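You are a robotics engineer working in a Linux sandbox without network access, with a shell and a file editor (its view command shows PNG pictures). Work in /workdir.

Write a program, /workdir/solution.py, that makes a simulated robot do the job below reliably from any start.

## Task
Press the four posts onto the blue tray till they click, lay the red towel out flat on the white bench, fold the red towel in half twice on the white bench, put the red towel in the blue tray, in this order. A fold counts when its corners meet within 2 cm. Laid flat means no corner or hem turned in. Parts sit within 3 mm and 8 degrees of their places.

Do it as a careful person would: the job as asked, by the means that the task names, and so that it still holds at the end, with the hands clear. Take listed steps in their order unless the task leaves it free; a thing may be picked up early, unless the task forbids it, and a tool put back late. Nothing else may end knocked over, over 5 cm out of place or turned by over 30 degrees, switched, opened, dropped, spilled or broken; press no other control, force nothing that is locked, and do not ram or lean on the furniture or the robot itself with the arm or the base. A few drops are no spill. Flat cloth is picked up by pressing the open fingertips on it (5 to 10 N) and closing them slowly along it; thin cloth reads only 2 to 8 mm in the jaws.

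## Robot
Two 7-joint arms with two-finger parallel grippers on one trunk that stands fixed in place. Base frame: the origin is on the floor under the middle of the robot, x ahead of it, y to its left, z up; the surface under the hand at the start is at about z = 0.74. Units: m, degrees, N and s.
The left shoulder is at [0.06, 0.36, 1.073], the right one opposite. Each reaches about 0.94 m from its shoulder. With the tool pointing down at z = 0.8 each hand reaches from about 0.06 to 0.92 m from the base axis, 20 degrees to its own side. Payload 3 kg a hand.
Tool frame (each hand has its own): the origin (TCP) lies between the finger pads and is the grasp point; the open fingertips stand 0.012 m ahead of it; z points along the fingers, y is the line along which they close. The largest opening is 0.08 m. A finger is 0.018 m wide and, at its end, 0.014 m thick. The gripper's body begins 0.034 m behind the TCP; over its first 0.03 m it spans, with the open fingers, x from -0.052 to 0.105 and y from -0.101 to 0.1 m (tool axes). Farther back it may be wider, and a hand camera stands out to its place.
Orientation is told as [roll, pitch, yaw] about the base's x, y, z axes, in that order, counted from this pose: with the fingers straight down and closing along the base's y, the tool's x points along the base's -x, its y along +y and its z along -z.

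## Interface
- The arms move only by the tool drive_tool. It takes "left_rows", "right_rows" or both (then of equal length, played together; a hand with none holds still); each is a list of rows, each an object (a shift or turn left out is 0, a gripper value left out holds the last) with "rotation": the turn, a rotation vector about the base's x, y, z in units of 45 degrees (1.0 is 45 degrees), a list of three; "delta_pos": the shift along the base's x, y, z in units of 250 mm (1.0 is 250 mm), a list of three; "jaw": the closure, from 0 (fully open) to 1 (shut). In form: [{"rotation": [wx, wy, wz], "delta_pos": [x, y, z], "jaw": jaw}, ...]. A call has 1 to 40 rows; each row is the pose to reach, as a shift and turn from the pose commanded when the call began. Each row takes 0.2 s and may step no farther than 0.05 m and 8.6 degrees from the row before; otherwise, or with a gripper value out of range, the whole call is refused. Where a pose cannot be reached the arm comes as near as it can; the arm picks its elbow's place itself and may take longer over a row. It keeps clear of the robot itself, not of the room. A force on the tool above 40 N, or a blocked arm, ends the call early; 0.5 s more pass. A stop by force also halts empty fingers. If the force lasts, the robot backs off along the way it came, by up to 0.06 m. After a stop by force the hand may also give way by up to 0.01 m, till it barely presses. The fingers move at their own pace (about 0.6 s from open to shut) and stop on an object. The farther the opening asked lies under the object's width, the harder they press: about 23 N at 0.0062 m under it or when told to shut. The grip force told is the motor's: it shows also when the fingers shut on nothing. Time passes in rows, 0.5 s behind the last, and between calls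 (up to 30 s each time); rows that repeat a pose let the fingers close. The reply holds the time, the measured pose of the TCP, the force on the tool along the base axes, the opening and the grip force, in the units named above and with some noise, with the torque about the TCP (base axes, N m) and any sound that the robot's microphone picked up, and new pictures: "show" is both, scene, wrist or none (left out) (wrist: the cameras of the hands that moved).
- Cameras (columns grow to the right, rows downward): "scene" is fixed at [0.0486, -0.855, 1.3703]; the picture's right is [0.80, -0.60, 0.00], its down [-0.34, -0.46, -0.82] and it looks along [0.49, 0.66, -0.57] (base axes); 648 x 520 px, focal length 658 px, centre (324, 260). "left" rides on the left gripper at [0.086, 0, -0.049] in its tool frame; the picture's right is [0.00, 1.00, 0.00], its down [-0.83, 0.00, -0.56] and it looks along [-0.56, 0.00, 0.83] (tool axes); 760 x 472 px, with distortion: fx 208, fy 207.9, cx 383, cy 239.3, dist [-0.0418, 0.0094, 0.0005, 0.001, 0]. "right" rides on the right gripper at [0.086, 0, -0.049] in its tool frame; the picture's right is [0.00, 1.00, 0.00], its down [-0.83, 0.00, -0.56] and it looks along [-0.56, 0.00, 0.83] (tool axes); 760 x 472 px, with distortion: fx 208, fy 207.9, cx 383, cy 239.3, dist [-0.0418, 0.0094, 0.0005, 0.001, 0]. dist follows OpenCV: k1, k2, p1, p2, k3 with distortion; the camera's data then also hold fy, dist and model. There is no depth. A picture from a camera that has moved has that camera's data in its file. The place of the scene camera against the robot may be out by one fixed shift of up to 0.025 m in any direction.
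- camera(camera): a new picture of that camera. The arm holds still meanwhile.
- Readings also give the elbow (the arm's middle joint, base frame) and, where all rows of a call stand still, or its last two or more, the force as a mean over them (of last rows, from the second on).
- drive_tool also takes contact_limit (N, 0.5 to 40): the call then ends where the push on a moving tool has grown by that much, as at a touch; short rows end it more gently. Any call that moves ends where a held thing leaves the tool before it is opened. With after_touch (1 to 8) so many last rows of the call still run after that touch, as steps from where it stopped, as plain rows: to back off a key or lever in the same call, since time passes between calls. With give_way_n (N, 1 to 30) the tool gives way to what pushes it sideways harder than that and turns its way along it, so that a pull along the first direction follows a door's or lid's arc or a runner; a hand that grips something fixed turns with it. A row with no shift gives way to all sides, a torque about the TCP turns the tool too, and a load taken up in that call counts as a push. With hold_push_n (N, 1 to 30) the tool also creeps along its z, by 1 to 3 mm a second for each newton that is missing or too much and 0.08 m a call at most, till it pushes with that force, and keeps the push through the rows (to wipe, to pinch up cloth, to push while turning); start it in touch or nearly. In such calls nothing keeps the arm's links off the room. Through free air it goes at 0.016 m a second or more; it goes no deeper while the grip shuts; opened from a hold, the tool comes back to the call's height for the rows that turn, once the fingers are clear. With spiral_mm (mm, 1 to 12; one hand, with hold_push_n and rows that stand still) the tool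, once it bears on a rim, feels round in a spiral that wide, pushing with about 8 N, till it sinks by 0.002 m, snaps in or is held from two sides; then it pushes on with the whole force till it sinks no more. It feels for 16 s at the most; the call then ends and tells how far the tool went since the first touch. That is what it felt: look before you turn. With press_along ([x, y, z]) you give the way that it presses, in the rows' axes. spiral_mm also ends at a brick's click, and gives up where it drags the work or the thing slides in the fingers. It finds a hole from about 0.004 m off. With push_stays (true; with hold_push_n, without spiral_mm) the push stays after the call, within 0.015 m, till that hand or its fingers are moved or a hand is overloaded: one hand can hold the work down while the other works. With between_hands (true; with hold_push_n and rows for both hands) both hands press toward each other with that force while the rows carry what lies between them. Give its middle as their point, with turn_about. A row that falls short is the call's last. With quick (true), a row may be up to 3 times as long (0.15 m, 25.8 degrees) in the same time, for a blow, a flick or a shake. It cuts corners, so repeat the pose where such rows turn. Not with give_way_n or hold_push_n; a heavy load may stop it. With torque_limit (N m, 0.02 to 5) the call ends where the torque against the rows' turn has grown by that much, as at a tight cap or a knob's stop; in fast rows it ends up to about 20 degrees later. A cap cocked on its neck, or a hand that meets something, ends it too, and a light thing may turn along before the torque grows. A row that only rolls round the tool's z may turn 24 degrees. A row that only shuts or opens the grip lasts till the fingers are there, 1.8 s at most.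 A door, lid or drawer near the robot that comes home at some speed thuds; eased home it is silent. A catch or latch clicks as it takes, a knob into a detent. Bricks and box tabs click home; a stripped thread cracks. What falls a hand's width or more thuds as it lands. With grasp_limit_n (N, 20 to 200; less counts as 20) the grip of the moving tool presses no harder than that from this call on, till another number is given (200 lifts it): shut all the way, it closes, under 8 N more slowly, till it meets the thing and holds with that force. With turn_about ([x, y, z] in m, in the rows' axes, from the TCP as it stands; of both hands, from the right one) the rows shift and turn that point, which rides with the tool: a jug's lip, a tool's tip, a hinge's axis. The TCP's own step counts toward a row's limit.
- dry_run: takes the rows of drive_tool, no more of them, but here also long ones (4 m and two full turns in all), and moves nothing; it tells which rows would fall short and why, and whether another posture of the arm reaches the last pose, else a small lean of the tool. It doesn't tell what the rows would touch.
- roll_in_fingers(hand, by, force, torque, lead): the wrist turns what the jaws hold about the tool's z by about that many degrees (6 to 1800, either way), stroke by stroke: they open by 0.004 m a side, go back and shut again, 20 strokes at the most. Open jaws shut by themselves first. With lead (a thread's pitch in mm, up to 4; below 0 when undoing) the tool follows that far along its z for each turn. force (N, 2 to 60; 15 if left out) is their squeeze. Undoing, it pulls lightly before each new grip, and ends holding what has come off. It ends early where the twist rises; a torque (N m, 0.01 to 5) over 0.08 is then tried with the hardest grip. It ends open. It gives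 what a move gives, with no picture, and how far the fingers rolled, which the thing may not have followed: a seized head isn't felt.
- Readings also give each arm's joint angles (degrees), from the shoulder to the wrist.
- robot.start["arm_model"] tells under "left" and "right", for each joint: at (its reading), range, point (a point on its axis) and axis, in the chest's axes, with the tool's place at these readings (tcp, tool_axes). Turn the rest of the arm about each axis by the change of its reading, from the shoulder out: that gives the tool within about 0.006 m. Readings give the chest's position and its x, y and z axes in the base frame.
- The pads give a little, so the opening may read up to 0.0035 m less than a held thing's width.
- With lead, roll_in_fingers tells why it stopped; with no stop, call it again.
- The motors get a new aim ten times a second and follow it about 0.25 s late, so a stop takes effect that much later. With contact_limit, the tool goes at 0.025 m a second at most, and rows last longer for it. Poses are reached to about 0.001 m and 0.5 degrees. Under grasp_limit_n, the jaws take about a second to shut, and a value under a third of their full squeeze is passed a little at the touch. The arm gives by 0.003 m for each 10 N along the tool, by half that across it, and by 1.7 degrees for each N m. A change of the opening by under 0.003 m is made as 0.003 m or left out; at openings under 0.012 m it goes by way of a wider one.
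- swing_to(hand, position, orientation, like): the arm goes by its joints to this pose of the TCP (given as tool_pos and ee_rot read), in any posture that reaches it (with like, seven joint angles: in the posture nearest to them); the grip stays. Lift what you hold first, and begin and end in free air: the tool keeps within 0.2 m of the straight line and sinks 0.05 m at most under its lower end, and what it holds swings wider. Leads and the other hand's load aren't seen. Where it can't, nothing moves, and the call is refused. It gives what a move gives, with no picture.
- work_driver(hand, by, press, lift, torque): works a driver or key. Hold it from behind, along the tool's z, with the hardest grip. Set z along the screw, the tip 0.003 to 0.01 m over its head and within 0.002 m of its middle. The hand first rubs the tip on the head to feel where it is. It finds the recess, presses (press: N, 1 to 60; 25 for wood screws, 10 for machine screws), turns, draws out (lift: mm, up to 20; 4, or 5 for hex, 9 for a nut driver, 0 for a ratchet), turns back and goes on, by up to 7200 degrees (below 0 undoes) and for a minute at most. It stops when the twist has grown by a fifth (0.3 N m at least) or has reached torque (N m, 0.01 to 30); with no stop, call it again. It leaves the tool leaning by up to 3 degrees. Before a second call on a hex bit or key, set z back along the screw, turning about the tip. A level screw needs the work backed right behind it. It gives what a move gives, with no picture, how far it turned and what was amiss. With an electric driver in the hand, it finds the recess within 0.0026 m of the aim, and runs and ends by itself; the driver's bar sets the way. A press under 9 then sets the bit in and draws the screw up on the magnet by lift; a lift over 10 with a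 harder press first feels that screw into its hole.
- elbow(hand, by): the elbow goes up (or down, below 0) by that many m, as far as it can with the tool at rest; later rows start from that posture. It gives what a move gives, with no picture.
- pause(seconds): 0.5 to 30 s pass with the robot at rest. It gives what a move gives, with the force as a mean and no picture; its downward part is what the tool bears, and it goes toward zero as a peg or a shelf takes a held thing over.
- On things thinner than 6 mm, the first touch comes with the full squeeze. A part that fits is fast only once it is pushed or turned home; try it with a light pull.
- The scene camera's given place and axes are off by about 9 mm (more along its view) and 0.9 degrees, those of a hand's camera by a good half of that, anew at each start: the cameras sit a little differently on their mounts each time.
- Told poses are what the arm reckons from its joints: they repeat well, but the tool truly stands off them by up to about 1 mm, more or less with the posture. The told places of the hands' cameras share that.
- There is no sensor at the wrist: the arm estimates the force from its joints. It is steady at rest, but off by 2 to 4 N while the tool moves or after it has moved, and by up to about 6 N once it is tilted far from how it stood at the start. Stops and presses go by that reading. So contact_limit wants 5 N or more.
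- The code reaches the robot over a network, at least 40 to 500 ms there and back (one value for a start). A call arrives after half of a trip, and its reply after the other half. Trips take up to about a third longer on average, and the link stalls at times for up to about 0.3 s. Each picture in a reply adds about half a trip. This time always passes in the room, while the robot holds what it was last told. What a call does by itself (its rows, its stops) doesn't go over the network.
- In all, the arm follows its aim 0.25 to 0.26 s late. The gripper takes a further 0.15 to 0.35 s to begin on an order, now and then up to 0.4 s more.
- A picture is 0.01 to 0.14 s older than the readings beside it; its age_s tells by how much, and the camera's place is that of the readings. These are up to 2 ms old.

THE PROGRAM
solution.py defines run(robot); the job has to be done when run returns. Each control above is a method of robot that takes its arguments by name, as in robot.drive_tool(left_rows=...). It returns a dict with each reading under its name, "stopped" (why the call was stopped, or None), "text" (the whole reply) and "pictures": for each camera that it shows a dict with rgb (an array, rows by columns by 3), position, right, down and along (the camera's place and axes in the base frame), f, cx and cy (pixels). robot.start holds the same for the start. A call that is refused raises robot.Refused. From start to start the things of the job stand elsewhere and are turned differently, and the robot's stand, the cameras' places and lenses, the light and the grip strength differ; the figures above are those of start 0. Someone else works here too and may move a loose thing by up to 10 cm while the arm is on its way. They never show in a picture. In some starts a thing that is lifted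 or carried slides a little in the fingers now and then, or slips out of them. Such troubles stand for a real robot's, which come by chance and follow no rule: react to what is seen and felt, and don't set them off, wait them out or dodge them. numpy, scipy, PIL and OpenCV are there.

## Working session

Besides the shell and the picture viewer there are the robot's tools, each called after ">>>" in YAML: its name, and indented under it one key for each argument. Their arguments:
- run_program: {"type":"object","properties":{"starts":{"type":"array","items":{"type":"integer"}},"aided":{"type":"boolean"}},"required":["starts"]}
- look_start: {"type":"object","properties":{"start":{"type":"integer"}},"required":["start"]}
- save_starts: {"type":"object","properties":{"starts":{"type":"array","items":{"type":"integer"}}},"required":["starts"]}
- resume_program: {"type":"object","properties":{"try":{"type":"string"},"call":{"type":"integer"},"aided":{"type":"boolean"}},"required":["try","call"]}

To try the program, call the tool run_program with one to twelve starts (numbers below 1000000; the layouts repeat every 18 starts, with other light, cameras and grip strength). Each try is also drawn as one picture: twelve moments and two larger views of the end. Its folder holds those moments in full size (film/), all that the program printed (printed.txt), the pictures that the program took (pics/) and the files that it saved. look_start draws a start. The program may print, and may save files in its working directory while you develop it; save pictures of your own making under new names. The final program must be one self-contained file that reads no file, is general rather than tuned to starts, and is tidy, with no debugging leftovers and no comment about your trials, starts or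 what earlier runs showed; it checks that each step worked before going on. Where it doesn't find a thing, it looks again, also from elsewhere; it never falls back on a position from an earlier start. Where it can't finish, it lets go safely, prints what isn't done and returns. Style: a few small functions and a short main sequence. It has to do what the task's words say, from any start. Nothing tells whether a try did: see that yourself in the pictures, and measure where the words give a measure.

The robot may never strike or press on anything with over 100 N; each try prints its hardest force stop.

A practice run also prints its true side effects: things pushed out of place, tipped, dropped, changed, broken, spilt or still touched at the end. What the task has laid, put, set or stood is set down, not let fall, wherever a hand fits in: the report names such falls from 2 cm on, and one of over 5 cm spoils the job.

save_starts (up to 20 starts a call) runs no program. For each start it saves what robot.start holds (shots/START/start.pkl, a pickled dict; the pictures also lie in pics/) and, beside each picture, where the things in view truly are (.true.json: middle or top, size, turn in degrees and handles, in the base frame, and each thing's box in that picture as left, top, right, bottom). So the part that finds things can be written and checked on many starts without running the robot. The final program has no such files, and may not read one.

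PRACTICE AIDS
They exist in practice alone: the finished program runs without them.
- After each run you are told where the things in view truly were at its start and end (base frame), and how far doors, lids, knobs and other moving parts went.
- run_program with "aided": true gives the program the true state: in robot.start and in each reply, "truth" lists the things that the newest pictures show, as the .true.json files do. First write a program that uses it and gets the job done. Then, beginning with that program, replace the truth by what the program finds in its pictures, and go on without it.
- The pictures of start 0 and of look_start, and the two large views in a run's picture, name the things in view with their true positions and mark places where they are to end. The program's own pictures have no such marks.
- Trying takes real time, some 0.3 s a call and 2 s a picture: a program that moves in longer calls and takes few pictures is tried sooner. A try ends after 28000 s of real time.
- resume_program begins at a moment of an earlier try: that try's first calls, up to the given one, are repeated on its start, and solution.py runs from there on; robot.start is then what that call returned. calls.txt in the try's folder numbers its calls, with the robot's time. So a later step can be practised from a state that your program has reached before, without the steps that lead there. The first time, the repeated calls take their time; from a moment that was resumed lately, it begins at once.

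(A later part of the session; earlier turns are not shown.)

```bash
cd /workdir; ls; wc -l src/*; cat build.sh; cat src/10_core.py src/15_dev.py
```

```text
build.sh
dev
pics
runs
shots
solution.py
src
start0
v
  373 src/10_core.py
   17 src/15_dev.py
  233 src/20_vision.py
  224 src/30_posts.py
  105 src/40_outline.py
  260 src/50_cloth.py
  195 src/60_towel.py
  139 src/70_fold.py
   81 src/80_tray.py
   51 src/90_main.py
 1678 total
#!/bin/bash
# usage: build.sh [main file] ; final: build.sh final
cd /workdir
if [ "$1" == final ]; then
  cat src/[1-8]*.py src/90_main.py | grep -v '# DEV$' > solution.py
else
  cat src/[1-8]*.py ${1:-src/90_main.py} > solution.py
fi
python3 -c "import ast;ast.parse(open('solution.py').read())" && wc -l solution.py
"""Fit four posts to a tray, spread a towel, fold it twice and lay it in the tray.

A pose is (x, y, z, yaw, tilt): the TCP's place, the turn about the vertical and the lean about
the line along which the fingers close. Units are m, degrees, N and s.
"""
import copy
import itertools
from collections import namedtuple

import cv2
import numpy as np
from scipy.ndimage import minimum_filter1d
from scipy.optimize import least_squares
from scipy.spatial import cKDTree
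from scipy.spatial.transform import Rotation
import pickle, time, traceback  # DEV

BENCH = 0.74
BENCH_DEPTH, BENCH_LEFT = 0.67, 1.01  # its depth, and how far it runs on to the left of the tray
TRAY_HALF = np.array([0.125, 0.165])
TRAY_FLOOR, TRAY_RIM, PIN_TOP = BENCH + 0.005, BENCH + 0.016, BENCH + 0.03
PINS = np.array([(1, 1), (1, -1), (-1, -1), (-1, 1)]) * [0.1147, 0.1547]
POST_LENGTH, POST_RADIUS = 0.055, 0.0102
LEAFLET_HALF, LEAFLET_HEIGHT, LEAFLET_SLOPE = 0.21, 0.27, 57
TOWEL = np.array([0.35, 0.5])
PLAID, STRIPE = 0.049, 0.015  # the pitch and width of its white stripes; each of its midlines is the edge of one
T0, LIMIT = time.time(), [3000]  # DEV
def log(*a): print('%4.0f' % (time.time() - T0), *[np.round(x, 4).tolist() if isinstance(x, (np.ndarray, float, np.floating)) else x for x in a], file=open('log.txt', 'a'))  # DEV
def keep(name, thing, n=[0]): n[0] += 1; pickle.dump(thing, open(f'p{n[0]:03d}_{name}.pkl', 'wb')); log('kept', n[0], name)  # DEV


class Unfinished(Exception):
    """A step of the job could not be done."""


# ---------------------------------------------------------------- geometry

def heading(yaw):
    return np.array([np.cos(np.radians(yaw)), np.sin(np.radians(yaw))])


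def bearing(vector):
    return np.degrees(np.arctan2(vector[1], vector[0]))


def unit(vector):
    return vector / max(np.linalg.norm(vector), 1e-9)


def wrap(angle):
    return (angle + 180) % 360 - 180


def spin(yaw):
    """The 2 x 2 matrix of a turn in the bench's plane."""
    return np.column_stack([heading(yaw), heading(yaw + 90)])


def tool_axes(pose, roll=0):
    pose = np.asarray(pose, float)
    angles = np.stack([np.zeros(pose.shape[:-1]) + roll, pose[..., 4], pose[..., 3]], -1)
    return Rotation.from_euler('xyz', angles, degrees=True).as_matrix() * [-1, 1, -1]


def raised(pose, height):
    return np.asarray(pose, float) + [0, 0, height, 0, 0]


def densify(ways, step, turn):
    """Cut ways (count, waypoints, 5) into equally many short steps; the first pose is left out."""
    poses = []
    for a, b in zip(ways.swapaxes(0, 1), ways.swapaxes(0, 1)[1:]):
        need = max(np.linalg.norm((b - a)[:, :3], axis=1).max() / step,
                   np.linalg.norm((b - a)[:, 3:], axis=1).max() / turn, 1)
        count = int(np.ceil(need))
        poses += [a + (b - a) * k / count for k in range(1, count + 1)]
    return np.stack(poses, 1)


# ---------------------------------------------------------------- the arms

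# Spheres (x, y, z, radius in the tool's frame) that cover the hand, its camera and the wrist.
HAND = np.array([(0, y, z, r) for y in (-.078, -.04, 0, .04, .078) for z, r in ((-.056, .023), (-.082, .031))]
                + [(-.04, 0, -.067, .017), (-.04, 0, -.088, .017), (.095, 0, -.069, .019), (.06, 0, -.085, .012),
                   (0, .05, -.13, .045), (0, -.05, -.13, .045), (0, 0, -.15, .055), (0, 0, -.2, .06), (0, 0, -.25, .06)])
CAMERA = np.array([0.086, 0, -0.049])
MAX_OPENING = 0.08
# Postures from which the search for joint angles sets out.
POSTURES = np.array([(-swivel, 25, swivel, 110, twist, 50, roll) for swivel, twist in ((0, 0), (30, -60), (-30, 60), (0, 80), (0, -80))
                     for roll in (-150, -45, 60)], float)


def gap_between(ours, theirs, radii):
    """The least gap between the spheres of two arms. The links count slimmer here, for the robot guards them itself."""
    radii = np.minimum(radii, .07)
    return (np.linalg.norm(ours[:, :, None] - theirs[:, None], axis=3) - radii[:, None] - radii).min((1, 2)) - .012


class Arm:
    """One arm: its latest readings, its kinematics and the correction of its camera's mount."""

    def __init__(self, cell, name):
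        model, chest = cell.robot.start['arm_model'][name], np.array(cell.robot.start['chest position'])
        self.cell, self.name, self.side = cell, name, 1 if name == 'left' else -1
        self.zero = np.array(model['at'])
        self.low, self.high = np.array(model['range']).T + [[7], [-7]]
        self.low[3], self.high[3], self.low[5] = 38, self.high[3] + 3, -8
        self.points, self.axes = np.array(model['point']) + chest, np.array(model['axis'])
        self.tcp, self.frame = np.array(model['tcp']) + chest, np.array(model['tool_axes']).T
        self.shoulder = self.points[0, :2]
        self.mount = np.zeros(6)
        self.yaw, self.aim = 0.0, None

    def read(self, what):
        return np.array(self.cell.readings[f'{self.name}_{what}'], float)

    @property
    def pose(self):
        _, tilt, yaw = self.read('ee_rot')
        return np.array([*self.read('tool_pos'), self.yaw + wrap(yaw - self.yaw), tilt])

    @property
    def origin(self):
        """The place and the tool axes that rows count from: those last commanded if known, else those measured."""
        if self.aim is not None and np.linalg.norm((self.aim - self.pose)[:3]) < .005:
            return self.aim[:3], tool_axes(self.aim)
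        return self.pose[:3], tool_axes(self.pose, self.read('ee_rot')[0])

    @property
    def other(self):
        return self.cell.right if self is self.cell.left else self.cell.left

    def forward(self, joints):
        """TCPs, tool axes, joint points and joint axes for many sets of joint angles."""
        turn, shift = np.tile(np.eye(3), (len(joints), 1, 1)), np.zeros((len(joints), 3))
        points, axes = [], []
        for point, axis, change in zip(self.points, self.axes, (joints - self.zero).T):
            points.append(turn @ point + shift)
            axes.append(turn @ axis)
            turn = turn @ Rotation.from_rotvec(np.outer(change, axis), degrees=True).as_matrix()
            shift = points[-1] - turn @ point
        return turn @ self.tcp + shift, turn @ self.frame, np.stack(points, 1), np.stack(axes, 1)

    def inverse(self, poses, joints, rounds=4):
        """Joint angles that reach the poses by the least change from those given; and which poses are reached."""
        wanted = tool_axes(poses)
        for left in range(rounds, -1, -1):
            tcp, frame, points, axes = self.forward(joints)
            twist = Rotation.from_matrix(wanted @ frame.swapaxes(1, 2)).as_rotvec()
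            error = np.hstack([poses[:, :3] - tcp, .25 * twist])
            if not left:
                return joints, np.linalg.norm(error, axis=1) < .002
            jacobian = np.concatenate([np.cross(axes, tcp[:, None] - points), .25 * axes], 2)
            change = jacobian @ np.linalg.solve(jacobian.swapaxes(1, 2) @ jacobian + 2e-4 * np.eye(6), error[..., None])
            change = np.degrees(change[..., 0])
            joints = np.clip(joints + change / np.maximum(1, np.abs(change).max(1)[:, None] / 25), self.low, self.high)

    def spheres(self, joints, opening):
        """Centres and radii of spheres round the fingers, the hand and the forearm."""
        fingers = [(0, side * (opening / 2 + out), z, r) for side in (-1, 1)
                   for out, z, r in ((.007, .001, .009), (.012, -.02, .012))]
        hand = np.vstack([fingers, HAND])
        tcp, frame, points, axes = self.forward(joints)
        wrist, elbow, across = points[:, 5], points[:, 3], .07 * axes[:, 5]
        links = [wrist, wrist + across, wrist - across, .7 * wrist + .3 * elbow, .35 * wrist + .65 * elbow, elbow]
        centres = np.hstack([tcp[:, None] + hand[:, :3] @ frame.swapaxes(1, 2), np.stack(links, 1)])
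        return centres, np.r_[hand[:, 3], .085, .075, .075, .1, .09, .11]

    def discomfort(self, joints, opening, margin=.001, alone=False):
        """How near postures come to things and to the joints' limits: infinite where the arm would touch."""
        centres, radii = self.spheres(joints, opening)
        gaps = self.cell.clearance(centres) - radii
        if not alone:
            others = self.other.spheres(self.other.read('joint angles')[None], MAX_OPENING)[0]
            gaps = np.where(gap_between(centres, others, radii)[:, None] > 0, gaps, 0)
        slack = np.minimum(joints - self.low, self.high - joints).min(1)
        strain = np.maximum(0, 1 - slack / 25) + np.maximum(0, np.abs(joints[:, 2]) / 40 - .5)
        strain += np.maximum(0, 1 - gaps[:, 4:14].min(1) / .03) + 2 * np.maximum(0, 1 - gaps[:, 18:].min(1) / .05)
        return np.where(gaps.min(1) > margin, strain, np.inf)

    def rate(self, ways, joints, opening=MAX_OPENING, alone=False):
        """The worst discomfort along each way, begun in its own posture; infinite where the arm can't follow."""
        costs, joints = np.zeros(len(ways)), joints.copy()
        for poses in densify(ways, .04, 12).swapaxes(0, 1):
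            alive = np.isfinite(costs)
            if alive.any():
                joints[alive], reached = self.inverse(poses[alive], joints[alive])
                here = np.where(reached, self.discomfort(joints[alive], opening, alone=alone), np.inf)
                costs[alive] = np.maximum(costs[alive], here)
        return costs

    def rate_swings(self, postures):
        """The cost of going by the joints from the present posture to each of others."""
        start, costs = self.read('joint angles'), np.zeros(len(postures))
        ends = self.forward(np.vstack([start, postures]))[0]
        for part in np.arange(.1, .95, .1):
            joints = start + part * (postures - start)
            tcp = self.forward(joints)[0]
            astray = np.linalg.norm(tcp - (1 - part) * ends[0] - part * ends[1:], axis=1) > .18
            astray |= tcp[:, 2] < np.minimum(ends[0, 2], ends[1:, 2]) - .04
            costs[astray | np.isinf(self.discomfort(joints, MAX_OPENING, margin=.02, alone=True))] = np.inf
        return costs + np.abs(postures - start).max(1) / 200

    def plan(self, ways, extra=0, swing=True, worst=4, count=4, **options):
        """Postures in which to begin some of the ways, as (cost, posture, way), the best first."""
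        ways = np.array([[way[0], *way] for way in ways], float)
        extra = np.repeat(np.zeros(len(ways)) + extra, len(POSTURES))
        ways, seeds = np.repeat(ways, len(POSTURES), 0), np.tile(POSTURES, (len(ways), 1))
        seeds[:, 0] -= self.side * bearing((ways[:, 0, :2] - self.shoulder).T)
        postures, reached = self.inverse(ways[:, 0], seeds, rounds=20)
        costs = np.where(reached, extra, np.inf)
        if reached.any():
            costs[reached] += self.rate(ways[reached], postures[reached], **options)
        good = costs - extra < worst
        costs[~good] = np.inf
        if good.any() and swing:
            costs[good] += self.rate_swings(postures[good])
        log('plan', self.name, len(ways), reached.sum(), good.sum(), np.isfinite(costs).sum(), costs.min(), 'q', postures[costs.argmin()].round())  # DEV
        return [(costs[k], postures[k], ways[k, 1:]) for k in np.argsort(costs)[:count] if np.isfinite(costs[k])]

    def swing(self, ways, **options):
        """Swing to the first pose of the handiest of several ways, and return that way; or None."""
        way = self.take_up(self.plan(ways, **options))
        if way is None and self.pose[2] < 1.04 and self.plan(ways, swing=False, **options):
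            self.park()
            way = self.take_up(self.plan(ways, **options))
        return way

    def take_up(self, plans):
        for _, posture, way in plans:
            try:
                reply = self.cell.call('swing_to', hand=self.name, position=way[0, :3].tolist(), like=posture.tolist(),
                                       orientation=[0.0, float(way[0, 4]), float(wrap(way[0, 3]))])
            except self.cell.robot.Refused as e:  # DEV
                log('REFUSED', e); continue  # DEV
            except self.cell.robot.Refused:
                continue
            self.yaw, self.aim = way[0, 3], None if reply['stopped'] else way[0]
            return None if reply['stopped'] else way
        return None

    def reach(self, plan):
        """Swing into a planned posture, at once or by way of a high place. Tells whether it got there."""
        for via in (None, self.home, np.array([*(self.home + plan[2][0])[:2] / 2, *self.home[2:]])):
            if via is not None:
                self.swing([[via]])
            if np.isfinite(self.rate_swings(plan[1][None])[0]) and self.take_up([plan]) is not None:
                return True
        return False

    @property
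    def home(self):
        return np.array([.42, self.cell.tray[1] + (.72 if self.side > 0 else -.05), 1.05, 0, 15])

    def park(self):
        """Take the hand up and to its own side of the work."""
        if np.linalg.norm((self.pose - self.home)[:3]) < .01 or self.take_up(self.plan([[self.home]])) is not None:
            return
        self.move([[*self.pose[:2], max(1, self.pose[2]), self.pose[3], 15]])
        if self.take_up(self.plan([[self.home]]) + self.plan([[self.home]], swing=False)) is None:
            raise Unfinished(f'the {self.name} hand could not be moved aside')

    def move(self, way, **options):
        return self.cell.drive({self: way}, **options)

    def set_jaws(self, openings, **options):
        rows = [{'jaw': float(1 - opening / MAX_OPENING)} for opening in openings]
        return self.cell.call('drive_tool', **{f'{self.name}_rows': rows}, **options)

    def look(self):
        picture = self.cell.call('camera', camera=self.name)['pictures'][self.name]
        keep(self.name, (picture, self.cell.readings.get('truth'), self.mount, self.pose))  # DEV
        return View(picture, self.mount)

    def look_at(self, spot, distance, yaws=(0,), tilts=(15, 0, -15, -30)):
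        """A picture of a spot on the bench, from as steep above as the arm can manage; or None."""
        ways, extra = [], []
        for yaw, tilt in itertools.product(yaws, tilts):
            axes = tool_axes([0, 0, 0, yaw, tilt])
            eye = np.array([*spot, BENCH]) - distance * axes @ [-.36, 0, .93]
            ways.append([(*(eye - axes @ CAMERA), yaw, tilt)])
            extra.append((tilts[0] - tilt) / 15)
        return None if self.swing(ways, extra=extra) is None else self.look()


class Cell:
    """The robot and what is known of the things round it."""

    def __init__(self, robot):
        self.robot, self.readings = robot, dict(robot.start)
        self.left, self.right = Arm(self, 'left'), Arm(self, 'right')
        self.tray = self.leaflet = self.heap = self.front = self.end = None
        self.loose, self.fitted = [], []

    def call(self, control, **arguments):
        if time.time() - T0 > LIMIT[0]: raise TimeoutError('real time is up')  # DEV
        reply = getattr(self.robot, control)(**arguments)
        self.readings.update(reply)
        if reply.get('stopped') or 'hold_push_n' in arguments:
            self.left.aim = self.right.aim = None
        if control != 'camera':  # DEV
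            for arm in (self.left, self.right):  # DEV
                if f'{arm.name}_rows' in arguments or arguments.get('hand') == arm.name: log('  t', reply['time_s'], arm.name, arm.pose, 'F', arm.read('ft_force'), 'w', arm.read('grip_width'), arm.read('grip_force'), 'q', arm.read('joint angles').round())  # DEV
            extra = [l for l in reply['text'].split('\n') if not l.startswith(('left', 'right', 'chest', 'time_s'))]  # DEV
            if extra: log('     ', extra)  # DEV
        return reply

    def drive(self, ways, speed=.22, opening=None, ease=0, **options):
        """Move one arm or both through their waypoints, eased over so many rows; stops early where a call is stopped."""
        arms = list(ways)
        paths = densify(np.array([[arm.pose, *ways[arm]] for arm in arms], float), speed * .2, 24 if options.get('quick') else 8)
        while True:
            turned = np.abs(paths[:, :40 - ease, 3] - [[arm.pose[3]] for arm in arms]).max(0)
            count = max(1, np.cumprod(turned < 160).sum())
            rows = {}
            for arm, path in zip(arms, paths[:, :count]):
                place, axes = arm.origin
                padded = np.vstack([*[arm.pose] * ease, path, *[path[-1]] * ease])
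                path = np.mean([padded[lag:lag + count + ease] for lag in range(ease + 1)], 0)
                turns = Rotation.from_matrix(tool_axes(path) @ axes.T).as_rotvec(degrees=True) / 45
                shifts = (path[:, :3] - place) / .25
                jaw = {} if opening is None else {'jaw': float(1 - opening / MAX_OPENING)}
                rows[f'{arm.name}_rows'] = [{'delta_pos': s.tolist(), 'rotation': t.tolist(), **jaw}
                                            for s, t in zip(shifts, turns)]
                arm.yaw, arm.aim = (arm.pose[3] + path[-1, 3]) / 2, None if arm.aim is None else path[-1]
            reply = self.call('drive_tool', **rows, **options)
            for arm in arms:
                arm.yaw = arm.pose[3]
            paths = paths[:, count:]
            if reply['stopped'] or not paths.shape[1]:
                return reply
            if any(np.linalg.norm(path[0, :3] - arm.pose[:3]) > .049 for arm, path in zip(arms, paths)):
                return {**reply, 'stopped': 'the arm fell short'}

    def pins(self):
        return self.tray[:2] + PINS @ spin(self.tray[2]).T

    def beside_tray(self, spots):
        """How far spots lie outside the tray's outline (below 0 inside)."""
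        return (np.abs((spots - self.tray[:2]) @ spin(self.tray[2])) - TRAY_HALF).max(-1)

    def before_leaflet(self, spots, z):
        if self.leaflet is None:
            return np.ones(spots.shape[:-1])
        behind, aside = np.moveaxis((spots - self.leaflet[:2]) @ spin(self.leaflet[2]), -1, 0)
        up, out = heading(LEAFLET_SLOPE)
        beyond = np.maximum(np.abs(aside) - LEAFLET_HALF, z - BENCH - LEAFLET_HEIGHT)
        return np.maximum(up * (z - BENCH) - out * behind, beyond) - .004

    def from_heap(self, spots):
        return self.heap.query(spots)[0] if self.heap else np.ones(spots.shape[:-1])

    def clearance(self, points):
        """Distance of points from the bench, the walls and the rigid things on the bench."""
        spots, z = points[..., :2], points[..., 2]
        gaps = [z - BENCH, self.before_leaflet(spots, z), np.hypot(self.from_heap(spots), np.maximum(z - BENCH - .02, 0))]
        for arm in (self.left, self.right):
            gaps.append(np.hypot(np.linalg.norm(spots - arm.shoulder, axis=-1), np.maximum(z - 1.1, 0)) - .115)
        if self.front is not None:
            gaps += [self.front + BENCH_DEPTH - spots[..., 0], self.end - spots[..., 1]]
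        if self.tray is not None:
            outside = self.beside_tray(spots)
            gaps += [np.hypot(np.maximum(np.abs(outside + .002) - .002, 0), np.maximum(z - TRAY_RIM, 0)),
                     np.maximum(outside, z - TRAY_FLOOR)]
            for index, pin in enumerate(self.pins()):
                top, radius = (TRAY_RIM + .047, .011) if index in self.fitted else (PIN_TOP - .008, .009)
                gaps.append(np.hypot(np.linalg.norm(spots - pin, axis=-1), np.maximum(z - top, 0)) - radius)
        for post in self.loose:
            along, across = np.moveaxis((spots - post[:2]) @ spin(post[2]), -1, 0)
            gaps.append(np.sqrt(np.maximum(np.abs(along) - .02, 0) ** 2 + across ** 2 + (z - BENCH - .01) ** 2) - .011)
        return np.minimum.reduce(gaps)


def towel_truth(cell, tag=''):  # DEV
    for t in cell.readings.get('truth') or []:  # DEV
        if t['name'] == 'red towel':  # DEV
            c = np.array(t['own_corners']); d = lambda i, j: round(float(np.linalg.norm((c[i] - c[j])[:2])) * 1000)  # DEV
            log('TOWEL', tag, c, t.get('lies_open'), t.get('top_z'), {f'{i}{j}': d(i, j) for i, j in itertools.combinations(range(4), 2) if d(i, j) < 100 and abs(c[i,2]-c[j,2]) < .1}); cell.mid = np.array(t['centre'][:2]); return c  # DEV
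def scene(cell, tag=''):  # DEV
    p = cell.call('camera', camera='scene')['pictures']['scene']; keep('scene', (p, cell.readings.get('truth'), np.zeros(6), np.zeros(5))); return towel_truth(cell, tag)  # DEV
def dev_bias(cell, hold):  # DEV
    a = .003 * (int(1e4 * cell.left.zero.sum()) % 3 - 1); log('BIAS', a, hold.start[3])  # DEV
    hold.bias = {arm: a * np.sign((hold.spots[arm] - hold.start[:2]) @ heading(hold.start[3] + 90)) for arm in hold.spots}  # DEV
def dev_landings(cell, hold):  # DEV
    st = hold.stations; u = heading(st[-1, 3]); d = (st[6:, :2] - st[6, :2]) @ u; rev = st[6:].copy(); rev[:, :2] += np.outer(d.min() + d.max() - 2 * d, u)  # DEV
    ok = all(np.isfinite(a.rate(np.array([carried(a, g, hold.start, [st[6], *rev])]), a.read('joint angles')[None], .02, alone=True)[0]) for a, g in hold.grips.items())  # DEV
    hold.lay(); scene(cell, 'first %.1f' % st[-1, 3])  # DEV
    if ok:  # DEV
        hold.follow([st[-1] + [0, 0, .14, 0], rev[0]], .2); cell.call('pause', seconds=.7); towel_truth(cell, 'hung'); hold.follow(rev[1:], .46, quick=True); scene(cell, 'reverse %.1f' % (st[-1, 3] + 180))  # DEV
    hold.follow([(rev if ok else st)[-1] + [0, 0, .14, 0], st[6]], .2)  # DEV
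```

```bash
cd /workdir; cat src/40_outline.py src/50_cloth.py
```

```text
# ---------------------------------------------------------------- seeing the towel

PIXEL = 0.0015
Corner = namedtuple('Corner', 'tip outward blunt merit')
ROUND = np.array([(1, -1), (1, 1), (-1, 1), (-1, -1)])


class Outline:
    """The towel as a picture from a hand's camera shows it from above: its rim and the corners of that."""

    def __init__(self, cell, view, near=None, z=BENCH + .004):
        self.origin = np.array([cell.front - .04, cell.tray[1] - .2])
        grid = level_grid(self.origin[0] + np.arange(0, BENCH_DEPTH + .04, PIXEL), np.arange(self.origin[1], cell.end, PIXEL), z)
        r, g, b = np.moveaxis(view.sample(grid), -1, 0) + .01
        pixels = view.pixels(grid)
        fingers = (pixels[..., 1] > 308) & (np.abs(pixels[..., 0] - view.lens[0, 2]) < 190)
        seen = (g > 1) & ~fingers & (view.eye[2] - z > .3 * np.linalg.norm(grid - view.eye, axis=-1))
        redness = cv2.GaussianBlur(np.log(r / g), (0, 0), 1)
        redness -= np.percentile(redness[seen & (b < 1.2 * r) & (g > .6 * np.median(g[seen]))], 30)
        cloth = (seen & (redness > .15) & (b > .72 * g) & (cell.before_leaflet(grid[..., :2], z) > 0)).astype(np.uint8)
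        cloth = cv2.morphologyEx(cloth, cv2.MORPH_OPEN, np.ones((2, 2)), anchor=(0, 0), borderValue=0)
        cloth = cv2.morphologyEx(np.pad(cloth, 10), cv2.MORPH_CLOSE, cv2.getStructuringElement(cv2.MORPH_ELLIPSE, (17, 17)))
        rims = cv2.findContours(cloth[10:-10, 10:-10], cv2.RETR_EXTERNAL, cv2.CHAIN_APPROX_NONE)[0]
        if near is not None:
            rims = [rim for rim in rims if cv2.pointPolygonTest(rim, (near - self.origin)[::-1] / PIXEL, True) > -.06 / PIXEL]
        rim = max(rims, key=cv2.contourArea, default=np.zeros((1, 1, 2), np.int32))
        inside = cv2.drawContours(np.zeros(seen.shape, np.uint8), [rim], 0, 1, cv2.FILLED)
        self.area, self.rim = cv2.contourArea(rim) * PIXEL ** 2, self.origin + PIXEL * rim[:, 0, ::-1]
        self.middle = self.origin + PIXEL * np.argwhere(inside).mean(0)
        self.cut = cv2.erode(seen.astype(np.uint8), np.ones((9, 9)))[rim[:, 0, 1], rim[:, 0, 0]] == 0
        slopes = np.gradient(cv2.GaussianBlur(np.clip(redness, 0, .6), (0, 0), 1.5))
        self.stripes = (slopes[0] + 1j * slopes[1]) * cv2.erode(inside, np.ones((9, 9)))
        self.corners = self.find_corners() if self.area > .001 else []

    def weave(self, spot):
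        """Four times the stripes' direction near a spot, as a complex number that is longer the more they agree."""
        low = np.maximum(((spot - self.origin - .033) / PIXEL).astype(int), 0)
        slopes = self.stripes[low[0]:low[0] + 44, low[1]:low[1] + 44]
        return (np.abs(slopes) * np.exp(4j * np.angle(slopes))).sum() / (np.abs(slopes).sum() + 1e-6)

    def stripe_near(self, spot, way, length):
        """How far from a spot, going one way, the middle of the nearest white stripe lies; judged over a length of it."""
        ahead, aside = ((self.origin + PIXEL * np.argwhere(self.stripes) - spot) @ spin(way)).T
        slopes = (self.stripes[self.stripes != 0] * np.exp(-1j * np.radians(way))).real
        wave = slopes * np.exp(2j * np.pi * ahead / PLAID - (ahead / PLAID) ** 2 - (2 * aside / length) ** 2)
        return np.angle(wave.sum() / 1j) * PLAID / (2 * np.pi)

    def off_rim(self, spot):
        return np.linalg.norm(self.rim - spot, axis=1).min()

    def find_corners(self):
        """The rim's corners. Merit is near 1 for square ones along the stripes, as the towel's own are if they lie free."""
        closed = np.vstack([self.rim, self.rim[:1]])
        lengths = np.r_[0, np.cumsum(np.linalg.norm(np.diff(closed, axis=0), axis=1))]
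        rim = np.column_stack([np.interp(np.arange(0, lengths[-1], .002), lengths, part) for part in closed.T])
        ahead, behind = (np.roll(rim, shift, 0) - rim for shift in (-18, 18))
        angles = (bearing(behind.T) - bearing(ahead.T)) % 360
        corners = []
        for k in np.flatnonzero((angles < 130) & (angles == minimum_filter1d(angles, 31, mode='wrap'))):
            sides = [np.take(rim, k + way * np.arange(5, 24), 0, mode='wrap') for way in (1, -1)]
            ways = [unit(side[-6:].mean(0) - side[:6].mean(0)) for side in sides]
            meeting = np.linalg.lstsq(np.column_stack([ways[0], -ways[1]]), sides[1].mean(0) - sides[0].mean(0), rcond=None)[0]
            tip = sides[0].mean(0) + meeting[0] * ways[0]
            blunt = np.linalg.norm(tip - rim[k])
            outward, angle = bearing(-ways[0] - ways[1]), abs(wrap(bearing(ways[1]) - bearing(ways[0])))
            weave = -(self.weave(rim[k] - .04 * heading(outward)) * np.exp(-4j * np.radians(outward))).real
            if not self.cut[np.linalg.norm(self.rim - rim[k], axis=1) < .02].any():
                merit = max(0, .5 + 1.3 * weave - max(abs(angle - 83) - 12, 0) / 50 - 25 * max(blunt - .005, 0))
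                corners.append(Corner(rim[k] + (tip - rim[k]) * min(1, .005 / (blunt + 1e-6)), outward, blunt, merit))
        return corners

    def corner_near(self, spot, outward, within):
        """The corner nearest to a spot that points about that way; or None."""
        fitting = [corner for corner in self.corners
                   if np.linalg.norm(corner.tip - spot) < within and abs(wrap(corner.outward - outward)) < 40]
        return min(fitting, key=lambda corner: np.linalg.norm(corner.tip - spot), default=None)

    def runs_along(self, start, end):
        """Near 1 if the stripes on top follow the line between two spots of the rim, near 0 if another layer covers it."""
        inward = .035 * unit(self.middle - (start + end) / 2)
        weaves = np.array([self.weave(spot + inward) for spot in np.linspace(start, end, 9)[2:-2]])
        return np.sort((weaves / np.abs(weaves).mean() * np.exp(-4j * np.radians(bearing(end - start)))).real)[:3].mean()

    def as_rectangle(self, size, slack):
        """Where the straight sides meet, counterclockwise from a short side on, if the towel lies as a rectangle of this size.
        Each of these corners is as blunt as the rim stays off it."""
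        middle, length, width, yaw = box_round(self.rim)
        half, corners = np.array([length, width]) / 2, []
        for signs in ROUND:
            inside, lines = half - (self.rim - middle) @ spin(yaw) * signs, []
            for depth, along in (inside.T, inside.T[::-1]):
                side = (depth < .045) & (along > .4 * half.min()) & (along < 1.2 * half.min())
                if side.sum() < 20:
                    return None
                lines.append(np.polyfit(along[side], depth[side], 1))
            (a, b), (c, d) = lines
            tip = middle + spin(yaw) @ (signs * (half - np.linalg.solve([[1, -a], [-c, 1]], [b, d])))
            blunt = max(-cv2.pointPolygonTest(self.rim.astype(np.float32), tip.tolist(), True), 0)
            corners.append(Corner(tip, yaw + bearing(signs), blunt, 1))
        tips = np.array([corner.tip for corner in corners])
        sides = np.linalg.norm(np.roll(tips, -1, 0) - tips, axis=1)
        log('RECT', sides, self.area / np.prod(size), np.array([c.blunt for c in corners]))  # DEV
        return corners if np.abs(sides - np.tile(size, 2)).max() < slack and self.area > (1 - 4 * slack) * np.prod(size) else None


# ---------------------------------------------------------------- handling cloth

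PINCH_Z, HOVER = BENCH + 0.016, 0.11
# A pinch has the TCP at these places (outward, leftward) from a corner's tip as the jaws are open and shut. Its styles
# are the hand's turn from the outward direction, its added tilt and their cost. The hand then rises by the lift.
# Fingers that start on the cloth take its top layer only; one that starts beside it scoops up all layers.
Pinch = namedtuple('Pinch', 'open shut opening styles lift', defaults=[.012])
ANY_PINCH = Pinch((-.02, 0), (-.02, 0), .04, [(flip + skew, 0, abs(skew) / 25) for flip in (0, 180) for skew in (0, -30, 30, -60, 60)])
# An end is held a flap's length from its hem and a little inside its sides; the flap is rolled up in the jaws.
FLAP, INSET = 0.05, 0.012


def scoops(pair):
    """The places (corner, pinch) for the two corners of an end: one finger holds the cloth, the other sweeps the hem in."""
    outward, opening, places = bearing(pair[1].tip - pair[0].tip) - 90, FLAP + .006, []
    for corner, side in zip(pair, (1, -1)):
        ends = [spin(45 * side) @ [part * opening - FLAP, side * (INSET + 1.4 * max(corner.blunt - .008, 0))] for part in (.5, 0)]
        styles = [(135 * side + flip, tilt, abs(tilt) / 40 + flip / 400) for flip in (0, 180) for tilt in (0, -12, 12, -24)]
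        places.append((corner._replace(outward=outward - 45 * side), Pinch(*ends, opening, styles)))
    return places


def leaning(arm, spot, height, yaw):
    """A pose whose fingers lean outward where the arm is stretched, and inward where it is cramped."""
    reach = spot - arm.shoulder
    far, most = np.hypot(np.linalg.norm(reach), height - .1), 22 + 80 * height
    lean = 250 * (far - np.clip(far, .36, .68)) * unit(reach) @ heading(yaw)
    return np.array([*spot, PINCH_Z + height, yaw, -np.clip(lean, -most, most)])


def above(pose):
    """A pose to hover over a grip, drawn back along the fingers."""
    return raised(pose, HOVER) + [*(HOVER * np.tan(np.radians(pose[4])) * heading(pose[3])), 0, 0, 0]


# A station (x, y, height, facing) places the middle between the hands and turns the held edge to face a way.
# Steps (back, height) count from where that edge is to end.

def trailing(depth):
    """Steps that let a hanging towel down, its free end first, and draw it out."""
    return [(depth + .08, depth + .04), (depth + .04, depth - .015), (.01, .03), (0, .006)]


def swinging(depth):
    """Steps that swing a hanging towel out behind the hands and set it down nearly flat, so that its layers don't shift."""
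    run, back = .08 + .4 * depth, .172 if depth < .3 else .22
    return [(run, depth + .04), (run - .13, depth + .03), (run - .13 + back, depth + .015), (.02, .006), (0, .006)]


def course(start, end, steps):
    """The stations from a grip on the bench up, round and through the steps; the seventh is the first step."""
    lay = np.array([(*(end[:2] - back * heading(end[3])), height, end[3]) for back, height in steps])
    lifted = start + [.7, .7, 1, 0] * (lay[0] - start)
    return np.array([start + [0, 0, .04, 0], *np.linspace(lifted, lay[0], 6), *lay[1:]])


def carried(arm, grip, start, stations):
    """The poses of a hand that has a grip at one station and keeps it through others."""
    added = [0, 0, 0, 0, grip[4] - leaning(arm, grip[:2], 0, grip[3])[4]]
    return [leaning(arm, [x, y] + spin(facing - start[3]) @ (grip[:2] - start[:2]), height, grip[3] + facing - start[3]) + added
            for x, y, height, facing in stations]


def pressing(arm, force):
    """The options for a push on the bench, counted from what the arm reads as it comes down through the air."""
    return {'hold_push_n': float(force + np.clip(arm.read('ft_force')[2], -2, 5))}


def touch(cell, poses, roll=np.zeros(2)):
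    """Press the shut fingertips on the cloth, rolling the hands by a small, level rotation vector."""
    cell.drive({arm: [raised(pose, .035)] * 3 + [raised(pose, .007)] for arm, pose in poses.items()}, speed=.12, opening=0)
    for arm in poses:
        cell.call('drive_tool', **{f'{arm.name}_rows': [{'rotation': [*(roll / 45).tolist(), 0.0]}] * 7}, **pressing(arm, 4))


def stroke(cell, poses, way):
    """Smooth cloth in a direction: one fingertip of each hand pins it, the other is raised a little and wipes."""
    touch(cell, poses, 2 * heading(way - 90))
    rows = [{'jaw': float(1 - part), 'delta_pos': [*(part * MAX_OPENING / 2 * heading(way) / .25).tolist(), 0.0]}
            for part in [*np.linspace(.15, 1, 8), 1]]
    cell.call('drive_tool', **{f'{arm.name}_rows': rows for arm in poses})


def lift_off(cell, arms):
    cell.drive({arm: [raised(arm.pose, .035), above(arm.pose)] for arm in arms}, speed=.12)


def plan_together(choices):
    """From each arm's (ways, extra costs), the cheapest plans on which the arms keep apart; or None.
    An arm that is given no ways counts as parked."""
    plans = {}
    for arm, (ways, extra) in choices.items():
        found = arm.plan(ways, extra, swing=False, opening=.04, alone=True, count=200)
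        plans[arm] = list({(way.tobytes(), *np.round(posture[:5] / 30)): (cost, posture, way)
                           for cost, posture, way in found[::-1]}.values())
        if not found:
            return None
    if len(plans) == 1:
        plans[arm.other] = arm.other.plan([[arm.other.home] * len(ways[0])], swing=False, alone=True, count=1)
    paths = densify(np.array([[way[0], *way] for found in plans.values() for _, _, way in found]), .05, 15)
    bodies = []
    for (arm, found), own in zip(plans.items(), np.split(paths, [len(plans[next(iter(plans))])])):
        joints = [np.array([posture for _, posture, _ in found])]
        for poses in own.swapaxes(0, 1):
            joints.append(arm.inverse(poses, joints[-1])[0])
        centres, radii = arm.spheres(np.hstack(joints).reshape(-1, 7), .04)
        bodies.append(zip(found, centres.reshape(len(found), len(joints), -1, 3)))
    near = []  # DEV
    for (one, ours), (other, theirs) in sorted(itertools.product(*bodies), key=lambda both: both[0][0][0] + both[1][0][0]):
        if gap_between(ours, theirs, radii).min() > 0:
            return dict(zip(choices, (one, other)))
        g = gap_between(ours, theirs, radii); near.append((round(g.min(), 3), int(g.argmin()), len(g), round(one[0], 1), round(other[0], 1), one[2][1, 3:].round().tolist(), other[2][1, 3:].round().tolist()))  # DEV
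    log('TOO NEAR', near[0], max(near))  # DEV
    return None


class Hold:
    """One hand or two at the towel's rim, each with its pinch, and the course along which they are to carry it."""
    skews = (0, 20, -20, 10)  # the hand's turn at each try

    def __init__(self, cell, places, facing):
        self.cell = cell
        self.corners, self.pinches = ({arm: place[part] for arm, place in places.items()} for part in (0, 1))
        self.spots = {arm: corner.tip + spin(corner.outward) @ pinch.shut for arm, (corner, pinch) in places.items()}
        self.start = np.array([*np.mean(list(self.spots.values()), 0), 0, facing])
        self.stations = self.plans = self.grips = self.middle = None

    def plan(self, stations):
        """Find postures in which the hands can go through the stations. Tells whether there are any."""
        self.stations, choices = stations, {}
        for arm, pinch in self.pinches.items():
            ways = []
            for turn, tilt, _ in pinch.styles:
                grip = leaning(arm, self.spots[arm], 0, self.corners[arm].outward + turn) + [0, 0, 0, 0, tilt]
                opened = np.array([*(self.corners[arm].tip + spin(self.corners[arm].outward) @ pinch.open), *grip[2:]])
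                poses = carried(arm, grip, self.start, self.stations)
                ways.append([above(grip), opened, grip, *poses, above(poses[-1])])
            choices[arm] = ways, [cost for _, _, cost in pinch.styles]
        self.plans = plan_together(choices)
        log('HOLD', [a.name for a in self.spots], self.start, stations[-1], self.plans and np.array([p[0] for p in self.plans.values()]))  # DEV
        return self.plans is not None

    @property
    def cost(self):
        return sum(plan[0] for plan in self.plans.values())

    def hover(self):
        """Swing the hands over their places. Tells whether they got there."""
        for arm, plan in sorted(self.plans.items(), key=lambda item: -item[0].side):
            if arm.other not in self.plans:
                arm.other.park()
            if not arm.reach(plan):
                return False
        return True

    def aim(self, arm, skew=0):
        """The pose at a hand's place as a close look shows it; None if the towel has been moved."""
        corner, pinch, planned = self.corners[arm], self.pinches[arm], self.plans[arm][2][1]
        seen = Outline(self.cell, arm.look(), corner.tip)
        sharp = seen.corner_near(corner.tip, corner.outward, .03) if corner.blunt < .012 else None
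        log('AIM', arm.name, skew, sharp and sharp.tip - corner.tip, seen.off_rim(corner.tip))  # DEV
        if not sharp and seen.off_rim(corner.tip) > .025 + corner.blunt:
            return None
        self.corners[arm] = corner = corner._replace(tip=(sharp or corner).tip)
        spot = corner.tip + spin(corner.outward + skew) @ pinch.open
        return np.array([*spot, planned[2], planned[3] + skew, planned[4]])

    def work_jaws(self, arms, parts, **options):
        """Take the jaws through parts of their openings, each hand moving as its pinch asks."""
        rows = {}
        for arm in arms:
            pinch, turn = self.pinches[arm], arm.pose[3] - self.plans[arm][2][1, 3]
            way = spin(self.corners[arm].outward + turn) @ np.subtract(pinch.open, pinch.shut)
            rows[f'{arm.name}_rows'] = [{'jaw': float(max(1 - part * pinch.opening / MAX_OPENING, 0)),
                                         'delta_pos': [*((part - parts[0]) * way / .25).tolist(), 0.0]} for part in parts]
        return self.cell.call('drive_tool', **rows, **options)

    def shut(self, arm):
        """Press the fingertips down and close them slowly, going on where a snag stops them."""
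        parts = [1] * 5 + [*np.linspace(1, .3, 7), 0, 0]
        for push in (pressing(arm, 7), pressing(arm, 4), pressing(arm, 3)):
            if not self.work_jaws([arm], parts, **push)['stopped']:
                break
            parts = [*np.linspace(arm.read('grip_width') / self.pinches[arm].opening, .3, 6), 0, 0]

    def holds(self, arm):
        return .0007 < arm.read('grip_width') < .02

    def take(self):
        """Pinch the towel with one hand after the other; a hand that misses tries again."""
        waiting = sorted(self.plans, key=lambda arm: -self.pinches[arm].lift)
        for skew in self.skews if self.hover() else ():
            grips = {arm: self.aim(arm, skew) for arm in waiting}
            if any(grip is None for grip in grips.values()):
                break
            self.work_jaws(grips, [1])
            self.cell.drive({arm: [raised(grip, .045)] for arm, grip in grips.items()})
            for arm, grip in grips.items():
                arm.move([raised(grip, .025), raised(grip, .006)], speed=.1)
                self.shut(arm)
                arm.move([raised(arm.pose, self.pinches[arm].lift)], speed=.06)
            log('PINCH', [a.name for a in grips], np.array([a.read('grip_width') for a in grips]))  # DEV
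            waiting = [arm for arm in self.plans if not self.holds(arm)]
            if not waiting:
                self.settle_grips()
                return True
            self.let_go(waiting, press=False)
        self.let_go([arm for arm in self.plans if arm not in waiting], press=False)
        return False

    def settle_grips(self, slack=.002):
        """Centre the grips on the first station, as far apart as the hands now stand."""
        span = np.linalg.norm(np.ptp([arm.pose[:2] for arm in self.plans], axis=0))
        self.grips = {arm: np.array([*(self.start[:2] + unit(self.spots[arm] - self.start[:2]) * (span - slack) / 2), *way[1, 2:]])
                      for arm, (_, _, way) in self.plans.items()}

    def follow(self, stations, speed, quick=False):
        """Carry the towel through stations, and go on to the end if it slips. Tells whether it is still held."""
        ways = {arm: carried(arm, grip, self.start, stations) for arm, grip in self.grips.items()}
        if self.cell.drive(ways, speed=speed, **({'quick': True} if quick else {'ease': 4}))['stopped']:
            self.cell.drive({arm: poses[-1:] for arm, poses in ways.items()})
        return all(map(self.holds, ways))

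    def hang(self):
        return self.follow(self.stations[:7], .22)

    def lay(self):
        """Let the hanging towel come to rest, then take it briskly through the steps."""
        self.cell.call('pause', seconds=.7)
        towel_truth(self.cell, 'hung')  # DEV
        return self.follow(self.stations[7:], .46, quick=True)

    def stretch(self):
        """Draw the hanging towel taut between the hands."""
        left, right = self.cell.left, self.cell.right
        apart = right.pose[:2] + .58 * unit(left.pose[:2] - right.pose[:2])
        left.move([[*apart, *left.pose[2:]]], speed=.025, contact_limit=7)
        self.settle_grips(.008)
        self.follow(self.stations[6:7], .1)
        log('SPAN', np.linalg.norm(left.pose[:2] - right.pose[:2]))  # DEV

    def let_go(self, arms, press=True):
        """Open the jaws, if need be pressing lightly to smooth the pleat, and lift the hands off."""
        if arms:
            self.work_jaws(arms, *([[0] * 4 + [*np.linspace(.3, 1.1, 6)]] if press else [[.6]]), **({'hold_push_n': 4} if press else {}))
            lift_off(self.cell, arms)

    def unroll(self):
        """Let go of a scooped end, stroke its flap out forward from behind, and draw the hem taut between two fingertips."""
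        cell, way = self.cell, self.stations[-1, 3]
        ahead, roots = np.r_[heading(way), 0, 0, 0], {arm: raised(arm.pose, PINCH_Z - arm.pose[2]) for arm in self.grips}
        outward = {arm: np.r_[unit((roots[arm] - roots[arm.other])[:2]), 0, 0, 0] for arm in roots}
        cell.drive({arm: [arm.pose] * 4 + [raised(arm.pose, .04)] for arm in roots}, speed=.1, opening=.02)
        stroke(cell, {arm: root - .038 * ahead for arm, root in roots.items()}, way)
        cell.drive({arm: [raised(arm.pose, .035)] for arm in roots}, speed=.12)
        touch(cell, {arm: root + .018 * ahead - .014 * outward[arm] for arm, root in roots.items()})
        cell.drive({arm: [arm.pose + .016 * outward[arm]] * 2 for arm in roots}, speed=.025)
        lift_off(cell, roots)
```

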